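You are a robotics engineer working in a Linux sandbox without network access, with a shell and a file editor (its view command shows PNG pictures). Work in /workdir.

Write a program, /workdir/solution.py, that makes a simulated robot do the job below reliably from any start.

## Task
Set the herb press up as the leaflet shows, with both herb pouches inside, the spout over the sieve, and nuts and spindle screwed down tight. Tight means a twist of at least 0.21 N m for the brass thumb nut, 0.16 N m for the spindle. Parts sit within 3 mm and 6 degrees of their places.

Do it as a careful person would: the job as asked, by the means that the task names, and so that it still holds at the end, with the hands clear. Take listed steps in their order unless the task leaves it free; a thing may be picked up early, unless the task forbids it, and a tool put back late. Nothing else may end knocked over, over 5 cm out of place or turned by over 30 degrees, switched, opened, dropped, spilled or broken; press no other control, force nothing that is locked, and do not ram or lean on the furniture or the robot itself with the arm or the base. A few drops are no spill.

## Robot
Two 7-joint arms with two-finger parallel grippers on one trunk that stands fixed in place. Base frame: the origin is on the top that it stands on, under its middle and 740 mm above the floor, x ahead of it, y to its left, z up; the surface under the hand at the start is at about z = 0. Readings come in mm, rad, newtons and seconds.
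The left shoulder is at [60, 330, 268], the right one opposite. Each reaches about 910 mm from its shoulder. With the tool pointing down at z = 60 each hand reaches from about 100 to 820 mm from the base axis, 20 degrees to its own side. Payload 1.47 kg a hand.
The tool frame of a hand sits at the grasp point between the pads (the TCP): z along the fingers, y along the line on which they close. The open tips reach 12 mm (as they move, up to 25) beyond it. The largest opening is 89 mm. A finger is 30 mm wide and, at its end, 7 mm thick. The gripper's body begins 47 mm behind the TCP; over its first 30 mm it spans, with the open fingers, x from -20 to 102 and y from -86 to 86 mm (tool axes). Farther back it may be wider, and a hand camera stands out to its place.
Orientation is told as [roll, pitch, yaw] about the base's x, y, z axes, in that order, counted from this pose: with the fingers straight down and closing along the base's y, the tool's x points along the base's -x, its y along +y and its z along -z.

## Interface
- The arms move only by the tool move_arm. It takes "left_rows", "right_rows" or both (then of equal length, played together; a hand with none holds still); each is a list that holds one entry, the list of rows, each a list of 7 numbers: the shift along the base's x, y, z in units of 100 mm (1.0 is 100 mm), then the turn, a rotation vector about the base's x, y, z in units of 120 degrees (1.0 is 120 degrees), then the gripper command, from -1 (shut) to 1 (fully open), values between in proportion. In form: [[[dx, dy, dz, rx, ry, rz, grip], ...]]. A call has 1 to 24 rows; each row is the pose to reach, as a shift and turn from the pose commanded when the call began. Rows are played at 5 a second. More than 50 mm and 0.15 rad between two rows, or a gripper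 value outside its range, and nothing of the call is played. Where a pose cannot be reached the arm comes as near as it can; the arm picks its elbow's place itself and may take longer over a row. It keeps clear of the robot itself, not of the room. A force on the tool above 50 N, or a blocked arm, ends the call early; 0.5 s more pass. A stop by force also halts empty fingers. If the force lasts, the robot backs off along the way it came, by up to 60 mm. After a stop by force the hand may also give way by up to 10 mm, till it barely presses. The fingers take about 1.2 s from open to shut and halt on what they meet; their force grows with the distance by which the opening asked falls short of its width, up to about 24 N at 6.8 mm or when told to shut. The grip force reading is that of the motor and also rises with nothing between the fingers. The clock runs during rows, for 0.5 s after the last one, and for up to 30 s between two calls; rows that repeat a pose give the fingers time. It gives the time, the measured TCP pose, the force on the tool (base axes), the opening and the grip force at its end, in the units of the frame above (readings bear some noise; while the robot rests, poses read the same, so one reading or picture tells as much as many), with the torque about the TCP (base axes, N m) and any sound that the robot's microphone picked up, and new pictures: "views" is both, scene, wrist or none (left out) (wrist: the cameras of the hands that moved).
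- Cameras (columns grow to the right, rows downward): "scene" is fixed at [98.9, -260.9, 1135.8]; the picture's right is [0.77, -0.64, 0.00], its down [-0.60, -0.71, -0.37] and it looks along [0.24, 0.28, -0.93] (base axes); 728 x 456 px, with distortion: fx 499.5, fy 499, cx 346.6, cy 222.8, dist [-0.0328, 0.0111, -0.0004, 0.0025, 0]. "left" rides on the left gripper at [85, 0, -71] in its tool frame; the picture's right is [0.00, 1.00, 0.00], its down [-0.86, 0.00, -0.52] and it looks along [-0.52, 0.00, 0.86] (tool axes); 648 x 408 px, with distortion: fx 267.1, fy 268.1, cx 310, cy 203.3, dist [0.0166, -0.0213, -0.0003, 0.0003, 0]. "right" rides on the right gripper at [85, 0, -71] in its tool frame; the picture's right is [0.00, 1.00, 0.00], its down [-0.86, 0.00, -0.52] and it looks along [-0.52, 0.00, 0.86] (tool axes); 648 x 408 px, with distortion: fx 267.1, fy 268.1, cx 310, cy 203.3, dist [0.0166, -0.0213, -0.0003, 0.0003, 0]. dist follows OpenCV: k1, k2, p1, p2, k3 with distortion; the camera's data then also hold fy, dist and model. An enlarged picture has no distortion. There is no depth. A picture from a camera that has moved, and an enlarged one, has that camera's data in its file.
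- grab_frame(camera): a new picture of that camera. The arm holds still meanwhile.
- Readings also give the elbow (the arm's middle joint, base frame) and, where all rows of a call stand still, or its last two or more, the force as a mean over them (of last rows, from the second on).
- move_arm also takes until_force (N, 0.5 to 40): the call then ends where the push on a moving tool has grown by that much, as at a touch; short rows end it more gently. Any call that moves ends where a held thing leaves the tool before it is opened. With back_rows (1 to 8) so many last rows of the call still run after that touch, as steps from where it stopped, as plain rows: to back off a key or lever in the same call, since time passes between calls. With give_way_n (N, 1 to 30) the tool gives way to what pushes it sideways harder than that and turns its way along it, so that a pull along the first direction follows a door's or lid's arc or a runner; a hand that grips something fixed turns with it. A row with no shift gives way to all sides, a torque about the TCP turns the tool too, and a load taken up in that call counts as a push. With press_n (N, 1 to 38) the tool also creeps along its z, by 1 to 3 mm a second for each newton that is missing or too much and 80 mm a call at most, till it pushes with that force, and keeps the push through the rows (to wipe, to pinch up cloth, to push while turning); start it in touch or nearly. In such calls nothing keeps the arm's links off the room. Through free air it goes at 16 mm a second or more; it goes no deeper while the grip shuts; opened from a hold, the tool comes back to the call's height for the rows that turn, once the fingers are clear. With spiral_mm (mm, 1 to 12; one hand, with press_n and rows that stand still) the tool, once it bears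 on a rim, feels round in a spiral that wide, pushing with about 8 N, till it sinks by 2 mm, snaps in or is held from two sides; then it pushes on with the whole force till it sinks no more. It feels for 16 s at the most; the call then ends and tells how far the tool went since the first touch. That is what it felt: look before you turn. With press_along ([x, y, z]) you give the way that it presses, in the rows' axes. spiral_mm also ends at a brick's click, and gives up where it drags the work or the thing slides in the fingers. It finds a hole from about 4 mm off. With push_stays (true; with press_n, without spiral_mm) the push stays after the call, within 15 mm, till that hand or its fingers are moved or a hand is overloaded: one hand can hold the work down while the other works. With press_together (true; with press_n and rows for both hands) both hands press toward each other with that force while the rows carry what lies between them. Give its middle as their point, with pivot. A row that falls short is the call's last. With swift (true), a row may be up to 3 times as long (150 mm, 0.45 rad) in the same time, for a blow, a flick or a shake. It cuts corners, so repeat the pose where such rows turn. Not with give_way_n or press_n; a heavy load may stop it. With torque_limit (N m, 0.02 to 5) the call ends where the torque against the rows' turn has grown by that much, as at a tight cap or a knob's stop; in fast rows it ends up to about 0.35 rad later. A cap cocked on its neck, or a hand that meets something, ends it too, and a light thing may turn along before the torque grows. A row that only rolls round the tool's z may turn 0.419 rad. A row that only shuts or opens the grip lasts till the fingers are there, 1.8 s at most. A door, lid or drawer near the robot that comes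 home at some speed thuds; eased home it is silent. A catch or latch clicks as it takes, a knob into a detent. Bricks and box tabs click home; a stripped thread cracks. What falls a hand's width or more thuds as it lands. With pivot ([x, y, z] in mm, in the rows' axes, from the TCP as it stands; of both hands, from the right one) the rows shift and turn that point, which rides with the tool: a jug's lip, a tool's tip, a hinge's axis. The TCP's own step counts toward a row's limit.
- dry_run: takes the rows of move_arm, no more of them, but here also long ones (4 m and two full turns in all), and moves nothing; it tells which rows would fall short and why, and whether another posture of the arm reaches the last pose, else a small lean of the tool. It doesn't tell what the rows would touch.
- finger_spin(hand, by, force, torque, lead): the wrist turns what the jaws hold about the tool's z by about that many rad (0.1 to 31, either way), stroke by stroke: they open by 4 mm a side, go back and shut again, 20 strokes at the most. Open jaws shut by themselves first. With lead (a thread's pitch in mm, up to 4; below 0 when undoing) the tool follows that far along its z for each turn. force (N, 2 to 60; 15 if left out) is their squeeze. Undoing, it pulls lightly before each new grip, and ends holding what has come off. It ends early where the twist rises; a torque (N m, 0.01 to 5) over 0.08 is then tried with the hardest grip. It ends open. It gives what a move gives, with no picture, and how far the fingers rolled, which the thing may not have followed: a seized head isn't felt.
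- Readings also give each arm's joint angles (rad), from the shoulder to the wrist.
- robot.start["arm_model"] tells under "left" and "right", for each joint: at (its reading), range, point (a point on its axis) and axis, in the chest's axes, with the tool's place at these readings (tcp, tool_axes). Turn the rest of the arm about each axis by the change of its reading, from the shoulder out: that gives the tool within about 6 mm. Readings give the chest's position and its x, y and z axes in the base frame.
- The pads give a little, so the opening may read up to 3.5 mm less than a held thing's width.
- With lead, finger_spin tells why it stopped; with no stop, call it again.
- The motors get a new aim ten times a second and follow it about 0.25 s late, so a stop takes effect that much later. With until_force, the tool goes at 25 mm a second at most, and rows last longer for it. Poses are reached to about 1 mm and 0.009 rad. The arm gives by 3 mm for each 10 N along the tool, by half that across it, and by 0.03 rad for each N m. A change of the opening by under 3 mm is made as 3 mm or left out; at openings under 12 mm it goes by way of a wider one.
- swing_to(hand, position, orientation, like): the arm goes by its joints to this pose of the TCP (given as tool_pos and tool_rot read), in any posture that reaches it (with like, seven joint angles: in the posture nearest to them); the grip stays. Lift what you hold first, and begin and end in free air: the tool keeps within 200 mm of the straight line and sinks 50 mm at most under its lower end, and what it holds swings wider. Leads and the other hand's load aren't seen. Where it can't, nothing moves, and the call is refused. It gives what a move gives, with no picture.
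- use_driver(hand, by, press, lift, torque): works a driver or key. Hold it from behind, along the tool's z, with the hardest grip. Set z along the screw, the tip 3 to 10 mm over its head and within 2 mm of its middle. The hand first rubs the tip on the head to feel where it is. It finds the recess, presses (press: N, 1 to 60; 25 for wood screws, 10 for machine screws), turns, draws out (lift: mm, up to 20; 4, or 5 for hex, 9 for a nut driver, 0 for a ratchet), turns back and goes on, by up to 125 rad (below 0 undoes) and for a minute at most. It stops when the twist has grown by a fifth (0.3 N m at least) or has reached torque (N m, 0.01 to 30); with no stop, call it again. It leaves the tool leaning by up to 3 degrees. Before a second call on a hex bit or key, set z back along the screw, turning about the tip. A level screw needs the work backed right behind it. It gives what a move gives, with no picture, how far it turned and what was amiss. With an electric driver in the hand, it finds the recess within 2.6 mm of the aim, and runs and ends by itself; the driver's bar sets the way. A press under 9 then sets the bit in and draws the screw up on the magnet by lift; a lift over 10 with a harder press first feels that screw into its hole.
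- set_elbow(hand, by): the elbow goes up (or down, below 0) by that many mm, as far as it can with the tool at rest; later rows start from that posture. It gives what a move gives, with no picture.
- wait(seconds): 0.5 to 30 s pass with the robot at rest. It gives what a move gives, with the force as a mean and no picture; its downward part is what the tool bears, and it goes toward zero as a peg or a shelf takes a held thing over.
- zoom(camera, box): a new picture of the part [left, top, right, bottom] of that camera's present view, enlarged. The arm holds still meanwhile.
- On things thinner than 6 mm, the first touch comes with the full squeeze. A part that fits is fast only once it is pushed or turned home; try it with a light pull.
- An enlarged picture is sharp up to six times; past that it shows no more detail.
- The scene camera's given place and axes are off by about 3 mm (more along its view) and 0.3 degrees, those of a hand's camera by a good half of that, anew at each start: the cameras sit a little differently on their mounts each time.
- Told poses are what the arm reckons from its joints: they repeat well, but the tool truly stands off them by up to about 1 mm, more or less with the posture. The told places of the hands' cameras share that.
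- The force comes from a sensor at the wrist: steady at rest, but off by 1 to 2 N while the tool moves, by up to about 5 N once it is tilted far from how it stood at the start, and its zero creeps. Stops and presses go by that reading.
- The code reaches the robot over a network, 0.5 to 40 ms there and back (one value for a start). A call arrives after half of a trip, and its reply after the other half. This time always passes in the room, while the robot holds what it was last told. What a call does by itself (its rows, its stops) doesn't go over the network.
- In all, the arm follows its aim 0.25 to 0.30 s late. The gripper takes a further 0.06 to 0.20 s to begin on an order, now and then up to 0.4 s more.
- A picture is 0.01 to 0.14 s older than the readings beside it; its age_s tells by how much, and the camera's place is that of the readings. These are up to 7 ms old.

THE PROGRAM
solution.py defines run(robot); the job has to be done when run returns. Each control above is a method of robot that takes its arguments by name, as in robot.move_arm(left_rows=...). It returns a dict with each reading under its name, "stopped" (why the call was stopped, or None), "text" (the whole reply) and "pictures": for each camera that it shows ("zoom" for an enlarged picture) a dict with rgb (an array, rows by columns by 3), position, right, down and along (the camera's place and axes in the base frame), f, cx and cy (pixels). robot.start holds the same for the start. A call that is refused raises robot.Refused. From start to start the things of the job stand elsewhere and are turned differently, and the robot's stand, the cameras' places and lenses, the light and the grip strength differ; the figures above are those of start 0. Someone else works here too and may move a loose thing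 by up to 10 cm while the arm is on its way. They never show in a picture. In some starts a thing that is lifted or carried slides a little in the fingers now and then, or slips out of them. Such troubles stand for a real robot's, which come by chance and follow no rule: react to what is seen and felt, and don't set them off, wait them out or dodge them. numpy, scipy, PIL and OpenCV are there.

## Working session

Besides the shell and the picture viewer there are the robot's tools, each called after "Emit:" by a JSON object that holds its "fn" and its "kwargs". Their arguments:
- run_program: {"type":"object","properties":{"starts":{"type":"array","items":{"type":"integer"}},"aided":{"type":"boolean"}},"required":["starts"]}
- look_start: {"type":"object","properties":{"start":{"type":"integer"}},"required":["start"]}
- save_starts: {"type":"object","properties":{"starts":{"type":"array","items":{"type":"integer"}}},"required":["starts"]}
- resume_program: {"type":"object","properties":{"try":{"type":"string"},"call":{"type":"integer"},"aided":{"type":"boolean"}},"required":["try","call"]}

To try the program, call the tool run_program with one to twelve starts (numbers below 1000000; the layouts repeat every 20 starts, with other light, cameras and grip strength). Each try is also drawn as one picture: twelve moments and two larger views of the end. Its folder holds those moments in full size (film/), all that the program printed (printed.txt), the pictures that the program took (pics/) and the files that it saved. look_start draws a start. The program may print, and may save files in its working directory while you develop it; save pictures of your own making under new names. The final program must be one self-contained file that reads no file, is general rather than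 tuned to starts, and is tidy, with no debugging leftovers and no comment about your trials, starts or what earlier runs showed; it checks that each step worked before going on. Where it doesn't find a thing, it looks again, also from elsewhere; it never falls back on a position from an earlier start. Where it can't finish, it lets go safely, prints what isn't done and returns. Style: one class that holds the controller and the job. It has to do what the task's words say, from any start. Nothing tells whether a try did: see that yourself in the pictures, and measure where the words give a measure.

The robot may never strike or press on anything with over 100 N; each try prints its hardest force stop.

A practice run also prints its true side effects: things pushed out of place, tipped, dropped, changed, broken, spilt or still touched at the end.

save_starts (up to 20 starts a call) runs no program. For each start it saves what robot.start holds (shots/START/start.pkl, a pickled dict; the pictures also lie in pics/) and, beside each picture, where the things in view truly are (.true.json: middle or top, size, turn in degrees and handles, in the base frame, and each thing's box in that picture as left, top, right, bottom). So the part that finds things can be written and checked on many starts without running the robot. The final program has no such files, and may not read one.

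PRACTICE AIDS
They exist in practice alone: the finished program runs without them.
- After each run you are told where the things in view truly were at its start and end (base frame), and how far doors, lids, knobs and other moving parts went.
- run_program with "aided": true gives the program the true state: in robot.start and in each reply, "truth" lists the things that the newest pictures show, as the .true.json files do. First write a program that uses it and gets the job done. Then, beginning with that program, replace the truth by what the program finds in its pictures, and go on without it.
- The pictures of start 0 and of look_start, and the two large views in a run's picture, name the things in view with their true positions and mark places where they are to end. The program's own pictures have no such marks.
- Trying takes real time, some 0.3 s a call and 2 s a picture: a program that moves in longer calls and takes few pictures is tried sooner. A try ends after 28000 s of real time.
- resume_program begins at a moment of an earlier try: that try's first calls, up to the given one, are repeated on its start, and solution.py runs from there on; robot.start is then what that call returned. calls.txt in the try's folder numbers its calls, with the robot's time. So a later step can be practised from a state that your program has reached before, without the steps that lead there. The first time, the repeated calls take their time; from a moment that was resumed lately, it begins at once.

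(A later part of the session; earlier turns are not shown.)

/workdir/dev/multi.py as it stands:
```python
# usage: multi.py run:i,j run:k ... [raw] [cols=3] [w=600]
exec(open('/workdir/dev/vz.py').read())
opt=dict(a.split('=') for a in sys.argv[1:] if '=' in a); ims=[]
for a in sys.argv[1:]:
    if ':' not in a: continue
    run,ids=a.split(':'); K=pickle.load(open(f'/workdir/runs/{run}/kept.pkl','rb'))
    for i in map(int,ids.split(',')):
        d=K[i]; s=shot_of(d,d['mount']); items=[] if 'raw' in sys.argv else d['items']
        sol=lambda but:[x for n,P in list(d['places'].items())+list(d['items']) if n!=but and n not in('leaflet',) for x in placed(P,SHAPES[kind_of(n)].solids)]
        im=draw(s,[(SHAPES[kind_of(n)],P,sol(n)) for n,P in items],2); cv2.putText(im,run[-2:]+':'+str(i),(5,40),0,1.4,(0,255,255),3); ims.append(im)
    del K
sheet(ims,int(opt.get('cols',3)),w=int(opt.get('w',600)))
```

```bash
cd /workdir; sed -n '/DROP crossbar/,+14p' runs/027_start64/log.txt | cut -c1-120; sed -n '/^178 /,/^219 /p' runs/027_start64/log.txt | cut -c1-170;  grep -B12 -A8 "ERROR pan it does not show" runs/027_start73/log.txt | cut -c1-170;  sed -n '/DROP pan/,+6p' runs/027_start70/log.txt | cut -c1-120
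```

```text
571 DROP crossbar ('way', array([   5., -284.,  158.])) [(array([ -22., -280.,   14.]), 90)]
571 ERROR crossbar test drop
574    let go 46.7 [ 0.  -0.3  0. ]
576   [shot 72 ]
583   [shot 73 ]
586   [shot 74 ]
586    propped [(array([ 368., -338.,    8.]), 0, 0.29, False), (array([ 522., -293.,   61.]), 75, 0.15, True), (array([
619   [shot 75 ]
619   [shot 76 ]
623   [shot 77 ]
623   [shot 78 ]
624   [shot 79 ]
624   [shot 80 ]
626   [shot 81 ]
626   [shot 82 ]
178   [shot 26 ]
178    propped [(array([394., 176.,  12.]), 0, 0.77, False), (array([394., 174.,  12.]), 0, 0.75, False), (array([395., 175.,  12.]), 0, 0.74, False)]
178 found pan [393.6  175.8   11.96] 0 0.77
178   [shot 27 ]
178 take pan left 24 7 frame [ 0.32 -0.03  0.    2.43  0.    0.74  2.33] [ 0.8   0.35  0.    1.88 -0.    0.91  2.37]
185   [shot 28 ]
185    seen [408.39 181.94  -0.82] [ 0.58 -0.57 -0.78] 0.0 0.71
191   [shot 29 ]
191    seen [408.46 181.91  -0.78] [ 0.07 -0.02  0.04] 0.0 0.67
192    grip 5.7 21.1 [ 0.1 -0.2  0. ]
194    lifted 5.7 21.3 [-0.1 -0.1 -1.5]
205   [shot 30 ]
205    alternative 0.1 0.39 [  0.51   1.23 -10.3 ]
205    load [ 0.35  2.   10.08] [-1.2   0.44  2.28] 0.39
205 ERROR pan it does not show in the fingers
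218   [shot 31 ]
218    alternative 0.13 0.35 [  1.61   0.85 -11.24]
218    load [ 0.13  2.7  11.22] [-1.64  1.8  -5.22] 0.35
218 ERROR put down it does not show in the fingers
228   call move_arm stopped in row 13 (left hand): the force on the tool changed by as much as was asked; the commanded pose now lies on the row's line, as far along as t
233    let go 16.7 [-0.2 -0.4 -0.3]
244   [shot 32 ]
247   [shot 33 ]
252   [shot 34 ]
252    propped [(array([305., 207.,  12.]), 0, 0.8, False), (array([305., 207.,  12.]), 0, 0.78, False), (array([305., 206.,  12.]), 0, 0.75, False)]
252 found pan [305.45 207.06  11.82] 0 0.8
252   [shot 35 ]
252 take pan left 49 7 frame [ 0.51 -0.28  0.    2.69 -0.    0.74  1.36] [ 0.8   0.35  0.    1.88 -0.    0.91  2.37]
263   [shot 36 ]
263    seen [318.67 197.59  -0.5 ] [ 1.44  0.91 -0.31] 0.0 0.68
268   [shot 37 ]
268    seen [318.24 197.13  -0.62] [-0.43 -0.45 -0.13] 0.001 0.58
270    grip 5.7 21.6 [-0.6 -0.1  0. ]
271    lifted 5.7 21.4 [ 0.2 -0.2 -1.7]
281   [shot 38 ]
281    load [-1.79  2.01  0.69] [-0.12  0.13 -0.53] 0.67
281    frame [-1.03 -0.16 -0.08] 0.62
284   call move_arm stopped in row 10 (left hand): the force on the tool changed by as much as was asked; the commanded pose now lies on the row's line, as far along as t
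286    down [0. 0. 0.] [ 0.77 -0.24 -0.24] [-0.1 -0.4  0. ] 5.7
289    let go 16.7 [-0.2 -0.3 -0.4]
289   [shot 39 ]
289    frame [ 0.45 -0.03 -0.26] 0.68
289    seated pan [-0.17 -0.02  0.07] [-0.01  0.03 -0.25] [0.7  0.59 1.   1.  ]
289 STEP disc
289 take disc left 52 12 frame [0.37 0.18 0.   2.19 0.   0.77 1.76] [ 0.86  0.27  0.    2.01 -0.    0.86  1.91]
296   [shot 40 ]
296    seen [510.82 159.75  -0.43] [ 7.45 -0.14 -0.33] 0.0 0.81
301   [shot 41 ]
301    seen [510.79 159.44  -0.62] [-0.03 -0.31 -0.19] 0.0 0.83
304    grip 48.1 22.0 [-0.3 -0.8  2.2]
305    lifted 48.1 21.9 [ 0.  -0.1 -0.3]
313   [shot 42 ]
313    load [-0.26  0.18  0.55] [ 0.   -0.03  0.  ] 0.76
313    frame [-0.3 -0.1  0.1] 0.7
318    down [0.17 0.02 0.  ] [ 0.45 -0.57  0.06] [-0.2  0.  -0.3] 48.1
320    let go 53.2 [-0.1 -0.3 -0.3]
320   [shot 43 ]
320    frame [-0.    0.1   0.16] 0.67
320    seated disc [ 0.08 -0.13 -0.08] [-0.1   0.09 -0.  ] [0.82 0.8  1.   1.  ]
320 STEP sleeve
320 take sleeve left 26 19 frame [ 0.4   0.65  0.    1.38 -0.    1.11  1.45] [ 0.86  0.22  0.    1.97 -0.    0.96  1.91]
325   [shot 44 ]
325    seen [648.92  81.32   0.01] [ 1.97 -0.07  0.06] 0.0 0.84
330   [shot 45 ]
330    seen [648.73  80.81  -0.48] [-0.19 -0.52 -0.49] 0.001 0.79
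333    grip 58.1 22.0 [-0.1 -0.1 -0.1]
334    lifted 58.1 22.0 [ 0.  -0.1 -1.1]
341   [shot 46 ]
341    load [-0.49  0.25  0.25] [-0.11  0.14 -0.  ] 0.8
341    frame [ 0.25 -0.19 -0.32] 0.65
344   call move_arm stopped in row 15 (left hand): the force on the tool changed by as much as was asked; the commanded pose now lies on the row's line, as far along as t
347    down [ 0.08 -0.13  0.  ] [ 0.5  -0.37  0.13] [ 0.  -0.5  0.1] 58.1
350    let go 69.1 [ 0.  -0.3 -0.1]
350   [shot 47 ]
350    frame [ 0.05  0.39 -0.2 ] 0.68
350    seated sleeve [-0.04 -1.01 -0.03] [-0.24  0.2   0.  ] [0.78 0.67 1.   1.  ]
350 STEP pouch 1
350 take pouch 1 left 31 35 frame [ 1.24 -0.2   0.    2.63 -0.    0.71  1.59] [ 0.86  0.19  0.    1.93 -0.    1.02  1.9 ]
354   [shot 48 ]
354    seen [177.64  -0.5    0.66] [3.65 1.89 0.65] 0.0 0.6
359   [shot 49 ]
359    seen [178.77  -0.4    0.72] [1.13 0.1  0.05] 0.0 0.62
361    grip 45.9 8.9 [ 0.  -0.2 -0.1]
363    lifted 45.9 8.1 [-0.1 -0.3 -0.5]
364   call move_arm stopped in row 4 (left hand): the held thing left the tool; the commanded pose is now the measured one
365 ERROR pouch 1 the left arm was stopped on its way
370    let go 53.2 [-0.1 -0.2  0. ]
373   [shot 50 ]
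377   [shot 51 ]
384   [shot 52 ]
384    propped [(array([212., -23.,  11.]), 0, 0.67, False), (array([212., -22.,  11.]), 0, 0.67, False), (array([210., -23.,  11.]), 0, 0.66, False)]
384 found pouch 1 [212.41 -22.82  10.52] 0 0.67
384   [shot 53 ]
384 take pouch 1 left 44 30 frame [ 1.16 -0.09  0.    2.52 -0.    0.71  1.51] [ 0.86  0.19  0.    1.93 -0.    1.02  2.25]
398   [shot 54 ]
398    seen [212.25 -21.73   0.38] [-0.16  1.1   0.37] 0.0 0.57
403   [shot 55 ]
403    seen [213.27 -21.73   0.48] [ 1.02 -0.01  0.1 ] 0.0 0.63
406    grip 45.9 8.6 [ 0.1 -0.1  0. ]
407    lifted 45.9 7.9 [ 0.5 -0.4 -0.8]
413   [shot 56 ]
413    alternative 0.42 0.54 [-1.23 -3.64 -2.89]
413    load [-3.26  0.07  2.97] [-0.42 -0.59  0.01] 0.54
413    frame [-0.11 -0.01 -0.16] 0.7
418    down [-0.04 -1.01  0.  ] [ 0.31 -1.3   0.4 ] [ 0.  -0.4 -0.5] 45.9
424    let go 56.7 [-0.1 -0.4 -0.3]
424   [shot 57 ]
424    frame [-0.02  0.03 -0.3 ] 0.73
424    olive 1.0 0.0
424    seated pouch 1 [ 0.56 -0.11]
432   call move_arm stopped in row 7 (left hand): the force on the tool changed by as much as was asked; the commanded pose now lies on the row's line, as far along as th
434    felt True [-0.47 -0.76 -4.66]
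437 STEP pouch 2
437 take pouch 2 left 28 36 None [ 0.76 -0.42  0.    2.78  0.03  1.27  0.04] [0.46 0.   0.   2.38 0.23 1.22 0.33]
444   [shot 58 ]
444    seen [180.23 209.05   0.84] [1.24 0.01 0.81] 0.0 0.63
449   [shot 59 ]
449    seen [180.36 209.34   0.67] [ 0.13  0.29 -0.18] 0.0 0.53
451    grip 45.6 6.3 [ 0.1 -0.6  0. ]
453    lifted 45.6 5.7 [ 0.  -0.8 -0.5]
456   [shot 60 ]
456    load [ 1.24  0.59 -0.71] [ 0.22  0.08 -0.12] 0.53
459   call move_arm stopped in row 24 (left hand): the force on the tool changed by as much as was asked; the commanded pose now lies on the row's line, as far along as t
464    down [0. 0. 0.] [ 0.18 -0.53  0.39] [ 0.3 -0.8  0.5] 45.6
467    let go 56.7 [ 0.1 -0.1 -0.3]
467 take pouch 2 left 39 30 frame [ 0.63 -0.36  0.    2.77 -0.    0.72 -0.42] [ 0.86  0.19  0.    1.93 -0.    1.02 -0.54]
470   [shot 61 ]
470    seen [307.73 149.82   0.93] [-1.96  0.47  0.43] 0.001 0.58
475   [shot 62 ]
475    seen [308.56 148.35   1.03] [ 0.83 -1.47  0.1 ] 0.001 0.65
478    grip 45.1 5.5 [ 0.  -0.3  0. ]
479    lifted 45.1 5.6 [ 0.  -0.4 -0.6]
489   [shot 63 ]
489    alternative 0.51 0.62 [-1.45  3.95 -3.77]
489    load [-4.51  0.36  3.87] [ 0.14 -4.34 -0.01] 0.62
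489    frame [ 0.23  0.09 -0.24] 0.74
495    down [-0.04 -1.01  0.  ] [ 0.03 -1.36 -0.14] [ 0.2 -0.2 -0.5] 45.1
500    let go 55.6 [ 0.2 -0.3 -0.4]
500   [shot 64 ]
500    frame [-0.05  0.11 -0.09] 0.77
500    olive 1.0 0.0
500    seated pouch 2 [ 2.06 -3.11]
507   call move_arm stopped in row 8 (left hand): the force on the tool changed by as much as was asked; the commanded pose now lies on the row's line, as far along as th
509    felt True [ 0.15 -0.77 -4.66]
511    slid [-2.39  3.61 -0.  ] [-2.45  3.13 -5.16] [ 0.3 -1.6  2.3]
514   [shot 65 ]
514    frame [ 0.07  0.23 -0.02] 0.74
514    olive 1.0 0.0
514    seated pouch 2 [0.26 0.19]
514 STEP plunger
514 take plunger left 21 36 frame [ 1.05  0.98  0.    0.86 -0.    1.3  -0.35] [ 0.86  0.17  0.    1.91 -0.    1.06 -0.19]
524   [shot 66 ]
524    seen [ 410.52 -276.62   -0.08] [ 1.96  0.2  -0.1 ] 0.0 0.79
529   [shot 67 ]
529    seen [ 410.4  -276.61   -0.24] [-0.12  0.01 -0.16] 0.0 0.66
531    grip 21.9 21.8 [ 0.2 -0.3 -0.1]
532    lifted 21.9 21.6 [ 0.  -0.4 -0.9]
539   [shot 68 ]
539    load [ 0.24  0.2  -0.16] [-0.05  0.    0.  ] 0.71
539    frame [-0.33 -0.34 -0.  ] 0.73
542   call move_arm stopped in row 18 (left hand): the force on the tool changed by as much as was asked; the commanded pose now lies on the row's line, as far along as t
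546    down [-0.04 -1.01  0.  ] [ 0.25 -1.29  0.12] [ 0.2 -0.4  0.6] 21.9
550    let go 32.7 [ 0.1 -0.5 -0.3]
550   [shot 69 ]
550    frame [ 0.08  0.09 -0.1 ] 0.76
550    seated plunger [-0.05 -0.02  0.06] [-0.37 -0.03  0.  ] [0.75 0.54 0.91 1.  ]
550 STEP crossbar
550 take crossbar right 49 48 frame [ 0.18 -0.51 -0.45  2.86 -0.31  0.78  2.75] [ 0.62 -0.01  0.    2.02  0.    1.14  2.19]
557   [shot 70 ]
557    seen [ 332.11 -393.04   -0.59] [ 0.13 -0.2  -0.47] 0.0 0.86
562   [shot 71 ]
562    seen [ 332.37 -393.36   -0.74] [ 0.26 -0.32 -0.16] 0.001 0.85
564    grip 28.1 21.7 [-0.1  0.   0.5]
565    lifted 28.1 22.1 [-0.1 -0.2 -2. ]
571 DROP crossbar ('way', array([   5., -284.,  158.])) [(array([ -22., -280.,   14.]), 90)]
571 ERROR crossbar test drop
574    let go 46.7 [ 0.  -0.3  0. ]
576   [shot 72 ]
583   [shot 73 ]
586   [shot 74 ]
586    propped [(array([ 368., -338.,    8.]), 0, 0.29, False), (array([ 522., -293.,   61.]), 75, 0.15, True), (array([ 521., -292.,   61.]), 90, 0.12, True)]
619   [shot 75 ]
619   [shot 76 ]
623   [shot 77 ]
623   [shot 78 ]
624   [shot 79 ]
624   [shot 80 ]
626   [shot 81 ]
626   [shot 82 ]
626 found nut 1 [ 484.99 -294.17   37.98] 0 0.8
626 found nut 2 [ 484.08 -244.55   37.97] 0 0.79
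626 found spindle [ 178.2  -234.71   23.  ] 89 0.65
637   [shot 83 ]
641   [shot 84 ]
646   [shot 85 ]
646    propped [(array([ 522., -272.,   45.]), 76, 0.25, True), (array([ 519., -296.,   61.]), 74, 0.2, True), (array([ 509., -271.,   58.]), 59, 0.16, True)]
664   [shot 86 ]
664   [shot 87 ]
666   [shot 88 ]
666   [shot 89 ]
667   [shot 90 ]
667   [shot 91 ]
668   [shot 92 ]
668   [shot 93 ]
668 found nut 1 [ 484.65 -294.12   37.97] 0 0.81
668 found nut 2 [ 484.25 -244.29   37.98] 0 0.78
668 found spindle [ 178.48 -233.98   23.03] 92 0.61
680   [shot 94 ]
684   [shot 95 ]
688   [shot 96 ]
688    propped [(array([ 522., -292.,   58.]), 103, 0.19, True), (array([ 522., -391.,  114.]), 33, 0.16, True), (array([ 521., -271.,  125.]), 89, 0.14, True)]
712   [shot 97 ]
712   [shot 98 ]
714   [shot 99 ]
714   [shot 100 ]
715   [shot 101 ]
715   [shot 102 ]
717   [shot 103 ]
717   [shot 104 ]
717 found nut 1 [ 485.36 -294.64   37.99] 0 0.83
717 found nut 2 [ 485.38 -244.87   37.99] 0 0.82
717 found spindle [ 177.38 -235.28   22.97] 89 0.69
717 ERROR crossbar the crossbar was not found
728   [shot 105 ]
732   [shot 106 ]
739   [shot 107 ]
739    propped [(array([ 373., -341.,    8.]), 0, 0.23, False), (array([ 521., -401.,   47.]), 60, 0.21, True), (array([ 386., -301.,    8.]), 0, 0.2, False)]
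768   [shot 108 ]
768   [shot 109 ]
769   [shot 110 ]
769   [shot 111 ]
771   [shot 112 ]
771   [shot 113 ]
772   [shot 114 ]
772   [shot 115 ]
772 found nut 1 [ 484.54 -294.04   37.97] 0 0.81
772 found nut 2 [ 484.24 -244.2    37.98] 0 0.78
772 found spindle [ 177.89 -234.94   23.01] 89 0.67
786   [shot 116 ]
790   [shot 117 ]
796   [shot 118 ]
796    propped [(array([ 372., -327.,    8.]), 0, 0.27, False), (array([ 520., -291.,   58.]), 73, 0.24, True), (array([ 522., -395.,   44.]), 47, 0.16, True)]
820   [shot 119 ]
820   [shot 120 ]
822   [shot 121 ]
822   [shot 122 ]
823   [shot 123 ]
823   [shot 124 ]
824   [shot 125 ]
824   [shot 126 ]
824 found nut 1 [ 484.18 -244.06   38.  ] 0 0.79
824 found nut 2 [ 485.35 -292.48   37.96] 0 0.78
824 found spindle [ 178.8  -234.04   23.04] 89 0.64
834   [shot 127 ]
838   [shot 128 ]
841   [shot 129 ]
841    propped [(array([ 522., -284.,   46.]), 60, 0.24, True), (array([ 520., -284.,   49.]), 49, 0.19, True), (array([ 522., -272.,   46.]), 62, 0.16, True)]
858   [shot 130 ]
858   [shot 131 ]
860   [shot 132 ]
860   [shot 133 ]
861   [shot 134 ]
861   [shot 135 ]
863   [shot 136 ]
863   [shot 137 ]
863 found nut 1 [ 484.09 -293.66   37.97] 0 0.77
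863 found nut 2 [ 483.8  -243.85   37.98] 0 0.74
863 found spindle [ 176.89 -235.23   22.99] 89 0.59
863 ERROR crossbar the crossbar was not found
874   [shot 138 ]
877   [shot 139 ]
883   [shot 140 ]
883    propped [(array([ 523., -277.,   45.]), 45, 0.19, True), (array([ 521., -283.,   47.]), 61, 0.18, True), (array([ 518., -269.,   47.]), 61, 0.18, True)]
897   [shot 141 ]
897   [shot 142 ]
898   [shot 143 ]
898   [shot 144 ]
899   [shot 145 ]
899   [shot 146 ]
901   [shot 147 ]
901   [shot 148 ]
901 found nut 1 [ 484.44 -244.31   37.98] 0 0.79
901 found nut 2 [ 484.08 -294.42   37.98] 0 0.77
901 found spindle [ 177.9  -234.9    22.98] 89 0.67
914   [shot 149 ]
918   [shot 150 ]
924   [shot 151 ]
924    propped [(array([ 522., -401.,   46.]), 58, 0.15, True), (array([ 521., -398.,   46.]), 75, 0.15, True), (array([ 522., -265.,   60.]), 45, 0.14, True)]
948   [shot 152 ]
948   [shot 153 ]
949   [shot 154 ]
949   [shot 155 ]
950   [shot 156 ]
950   [shot 157 ]
952   [shot 158 ]
952   [shot 159 ]
952 found nut 1 [ 483.97 -244.84   37.99] 0 0.8
952 found nut 2 [ 484.19 -294.65   37.97] 0 0.8
952 found spindle [ 177.28 -234.78   23.02] 89 0.64
968   [shot 160 ]
976   [shot 161 ]
980   [shot 162 ]
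980    propped [(array([ 522., -397.,   47.]), 75, 0.24, True), (array([ 515., -393.,   56.]), 60, 0.24, True), (array([ 381., -318.,    8.]), 0, 0.2, False)]
1006   [shot 163 ]
1006   [shot 164 ]
1008   [shot 165 ]
1008   [shot 166 ]
1010   [shot 167 ]
1010   [shot 168 ]
1011   [shot 169 ]
1011   [shot 170 ]
1011 found nut 1 [ 483.69 -244.19   38.  ] 0 0.78
1011 found nut 2 [ 483.28 -294.06   38.  ] 0 0.77
1011 found spindle [ 178.29 -234.77   22.94] 88 0.72
1011 ERROR crossbar the crossbar was not found
1023   [shot 171 ]
1026   [shot 172 ]
1030   [shot 173 ]
1030    propped [(array([ 518., -321.,  125.]), 104, 0.12, True)]
1039   [shot 174 ]
1039   [shot 175 ]
1040   [shot 176 ]
1040   [shot 177 ]
1049   [shot 178 ]
1049   [shot 179 ]
1050   [shot 180 ]
1050   [shot 181 ]
1050 found nut 1 [ 484.18 -244.81   37.98] 0 0.81
1050 found nut 2 [ 484.74 -294.81   37.97] 0 0.79
1050 found spindle [ 178.05 -234.61   23.03] 89 0.67
1060   [shot 182 ]
1064   [shot 183 ]
1068   [shot 184 ]
1068    propped [(array([ 523., -280.,   46.]), 59, 0.27, True), (array([ 522., -298.,   47.]), 73, 0.25, True), (array([ 522., -271.,   46.]), 59, 0.2, True)]
1090   [shot 185 ]
1090   [shot 186 ]
1091   [shot 187 ]
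1091   [shot 188 ]
1093   [shot 189 ]
1093   [shot 190 ]
1094   [shot 191 ]
1094   [shot 192 ]
1094 found nut 1 [ 483.74 -243.94   37.98] 0 0.77
1094 found nut 2 [ 483.77 -293.91   37.98] 0 0.74
1094 found spindle [ 177.81 -234.7    23.03] 90 0.74
1105   [shot 193 ]
1109   [shot 194 ]
1113   [shot 195 ]
1113    propped [(array([ 522., -398.,  123.]), 91, 0.13, True), (array([ 513., -397.,   79.]), 90, 0.12, True), (array([ 522., -289.,   61.]), 60, 0.11, True)]
1141   [shot 196 ]
1141   [shot 197 ]
1142   [shot 198 ]
1142   [shot 199 ]
1144   [shot 200 ]
1144   [shot 201 ]
1145   [shot 202 ]
1145   [shot 203 ]
1145 found nut 1 [ 484.53 -295.     37.99] 0 0.81
1145 found nut 2 [ 484.68 -244.8    37.98] 0 0.81
1145 found spindle [ 176.73 -235.41   23.  ] 90 0.61
1145 ERROR crossbar the crossbar was not found
1155   [shot 204 ]
1158   [shot 205 ]
1165   [shot 206 ]
1165    propped [(array([ 523., -278.,   45.]), 74, 0.24, True), (array([ 511., -272.,   55.]), 59, 0.21, True), (array([ 523., -275.,   44.]), 42, 0.18, True)]
1181   [shot 207 ]
1181   [shot 208 ]
1182   [shot 209 ]
1182   [shot 210 ]
1184   [shot 211 ]
1184   [shot 212 ]
1185   [shot 213 ]
1185   [shot 214 ]
1185 found nut 1 [ 484.76 -293.92   37.97] 0 0.82
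1185 found nut 2 [ 484.62 -244.52   37.98] 0 0.8
1185 found spindle [ 178.43 -234.85   22.97] 87 0.69
1192   [shot 215 ]
1196   [shot 216 ]
1200   [shot 217 ]
1200    propped [(array([ 523., -289.,   46.]), 71, 0.32, True), (array([ 376., -316.,    8.]), 0, 0.23, False), (array([ 356., -373.,    8.]), 0, 0.2, False)]
1220   [shot 218 ]
1220   [shot 219 ]
1222   [shot 220 ]
1222   [shot 221 ]
1223   [shot 222 ]
1223   [shot 223 ]
1225   [shot 224 ]
1225   [shot 225 ]
1225 found nut 1 [ 484.38 -294.64   37.99] 0 0.8
1225 found nut 2 [ 483.35 -244.5    38.  ] 0 0.77
1225 found spindle [ 178.31 -234.76   22.99] 89 0.76
1245   [shot 226 ]
1253   [shot 227 ]
1257   [shot 228 ]
1257    propped [(array([ 522., -399.,   45.]), 75, 0.2, True), (array([ 522., -400.,   44.]), 60, 0.19, True), (array([ 521., -399.,   45.]), 62, 0.17, True)]
1290   [shot 229 ]
1290   [shot 230 ]
1291   [shot 231 ]
1291   [shot 232 ]
1293   [shot 233 ]
1293   [shot 234 ]
1294   [shot 235 ]
1294   [shot 236 ]
1294 found nut 1 [ 484.47 -293.9    37.97] 0 0.79
1294 found nut 2 [ 483.98 -244.15   37.99] 0 0.73
1294 found spindle [ 177.56 -235.2    23.01] 89 0.64
1294 ERROR crossbar the crossbar was not found
1301   [shot 237 ]
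1306   [shot 238 ]
1309   [shot 239 ]
1309    propped [(array([ 519., -294.,   61.]), 74, 0.25, True), (array([ 520., -294.,   62.]), 74, 0.17, True), (array([ 522., -290.,   64.]), 43, 0.14, True)]
1326   [shot 240 ]
1326   [shot 241 ]
1327   [shot 242 ]
1327   [shot 243 ]
1328   [shot 244 ]
1328   [shot 245 ]
1330   [shot 246 ]
1330   [shot 247 ]
1330 found nut 1 [ 485.15 -294.34   37.98] 0 0.82
1330 found nut 2 [ 484.41 -244.63   37.97] 0 0.8
1330 found spindle [ 177.73 -234.74   23.  ] 89 0.68
1338   [shot 248 ]
1341   [shot 249 ]
1344   [shot 250 ]
1344    propped [(array([ 515., -283.,   61.]), 76, 0.21, True), (array([ 522., -297.,   45.]), 74, 0.2, True), (array([ 521., -289.,   47.]), 61, 0.18, True)]
1360   [shot 251 ]
1360   [shot 252 ]
1362   [shot 253 ]
1362   [shot 254 ]
1363   [shot 255 ]
1363   [shot 256 ]
1365   [shot 257 ]
1365   [shot 258 ]
1365 found nut 1 [ 484.69 -294.24   37.97] 0 0.81
1365 found nut 2 [ 484.17 -244.11   37.98] 0 0.76
1365 found spindle [ 177.58 -234.75   23.02] 89 0.7
1373   [shot 259 ]
1376   [shot 260 ]
1380   [shot 261 ]
1380    propped [(array([ 357., -371.,    8.]), 0, 0.22, False), (array([ 521., -402.,   46.]), 63, 0.18, True), (array([ 519., -286.,   60.]), 59, 0.13, True)]
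1402   [shot 262 ]
1402   [shot 263 ]
1403   [shot 264 ]
1403   [shot 265 ]
1404   [shot 266 ]
1404   [shot 267 ]
1406   [shot 268 ]
1406   [shot 269 ]
1406 found nut 1 [ 484.78 -294.55   37.97] 0 0.85
1406 found nut 2 [ 484.92 -244.76   38.  ] 0 0.84
1406 found spindle [ 179.18 -233.34   23.  ] 90 0.67
1406 ERROR crossbar the crossbar was not found
1414   [shot 270 ]
1418   [shot 271 ]
1422   [shot 272 ]
1422    propped [(array([ 522., -274.,   46.]), 60, 0.19, True), (array([ 521., -290.,   46.]), 75, 0.19, True), (array([ 521., -280.,   49.]), 45, 0.17, True)]
1442   [shot 273 ]
1442   [shot 274 ]
1444   [shot 275 ]
1444   [shot 276 ]
1445   [shot 277 ]
1445   [shot 278 ]
1447   [shot 279 ]
1447   [shot 280 ]
1447 found nut 1 [ 484.68 -294.26   37.97] 0 0.82
1447 found nut 2 [ 484.27 -244.54   37.97] 0 0.79
1447 found spindle [ 177.85 -234.65   22.99] 89 0.66
1459   [shot 281 ]
1464   [shot 282 ]
1467   [shot 283 ]
1467    propped [(array([ 519., -297.,   61.]), 74, 0.29, True), (array([ 518., -279.,   48.]), 59, 0.2, True), (array([ 516., -275.,   59.]), 91, 0.15, True)]
1477   [shot 284 ]
1477   [shot 285 ]
1479   [shot 286 ]
1479   [shot 287 ]
1480   [shot 288 ]
1480   [shot 289 ]
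1482   [shot 290 ]
1482   [shot 291 ]
1482 found nut 1 [ 483.98 -245.24   38.  ] 0 0.82
1482 found nut 2 [ 484.54 -294.57   37.99] 0 0.8
1482 found spindle [ 179.4  -232.87   23.02] 90 0.61
1491   [shot 292 ]
1495   [shot 293 ]
1501   [shot 294 ]
1501    propped [(array([ 521., -401.,   49.]), 59, 0.23, True), (array([ 522., -399.,   47.]), 104, 0.16, True), (array([ 518., -388.,   63.]), 75, 0.16, True)]
1521   [shot 295 ]
1521   [shot 296 ]
1522   [shot 297 ]
1522   [shot 298 ]
1524   [shot 299 ]
1524   [shot 300 ]
1525   [shot 301 ]
1525   [shot 302 ]
1525 found nut 1 [ 483.95 -244.34   37.98] 0 0.8
1525 found nut 2 [ 484.15 -294.48   37.98] 0 0.79
1525 found spindle [ 178.14 -234.78   22.97] 89 0.76
1525 ERROR crossbar the crossbar was not found
203    seated sieve [-0.03  0.47  0.05] [0.11 0.15 0.  ] [0.84 0.68 1.   1.  ]
203 STEP pan
203 take pan left 36 7 frame [ 0.1  -0.3   0.    2.7  -0.    0.74 -0.62] [ 0.72  0.04  0.    2.3  -0.    0.8  -0.85]
211   [shot 34 ]
211    seen [358.46 263.13  -0.57] [ 0.55 -0.73 -0.6 ] 0.0 0.68
216   [shot 35 ]
216    seen [358.15 263.02  -0.56] [-0.31 -0.11  0.01] 0.001 0.67
218    grip 5.6 27.2 [ 0.  -0.2  0.5]
220    lifted 5.6 27.3 [ 0.1  0.  -1.4]
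229   [shot 36 ]
229    alternative 0.39 0.44 [-0.08  0.6  -1.45]
229    load [ 0.26 -2.11  0.23] [-0.21 -1.21  5.64] 0.39
229 ERROR pan it does not show in the fingers
247   [shot 37 ]
247    alternative 0.11 0.51 [ -1.     3.57 -10.53]
247    load [-0.95 -2.29 10.37] [ 1.7  -0.6   0.31] 0.51
250   call move_arm stopped in row 24 (left hand): the force on the tool changed by as much as was asked; the commanded pose now lies on the row's line, as far along as t
255    down [0. 0. 0.] [ 0.59  0.55 -0.23] [-0.5 -0.4 -1.1] 5.6
258    let go 16.8 [-0.1 -0.6  0.2]
258 take pan left 37 7 frame [ 0.18 -0.3   0.    2.7  -0.    0.74 -0.62] [ 0.72  0.04  0.    2.3  -0.    0.8  -0.85]
261   [shot 38 ]
328 DROP pan ('way', array([123., 182., 214.])) [(array([248., 224.,  19.]), 166)]
328 ERROR pan test drop
332    let go 24.8 [-0.3  0.3  0.2]
336   [shot 46 ]
340   [shot 47 ]
346   [shot 48 ]
346    propped [(array([597., 217.,  12.]), 0, 0.35, False), (array([595., 215.,  12.]), 0, 0.34, False), (array([588., 
```

```bash
cd /workdir; python dev/multi.py 027_start64:70,72,73,74 027_start70:46,48 raw cols=3 w=640
```

```text
(no output)
```

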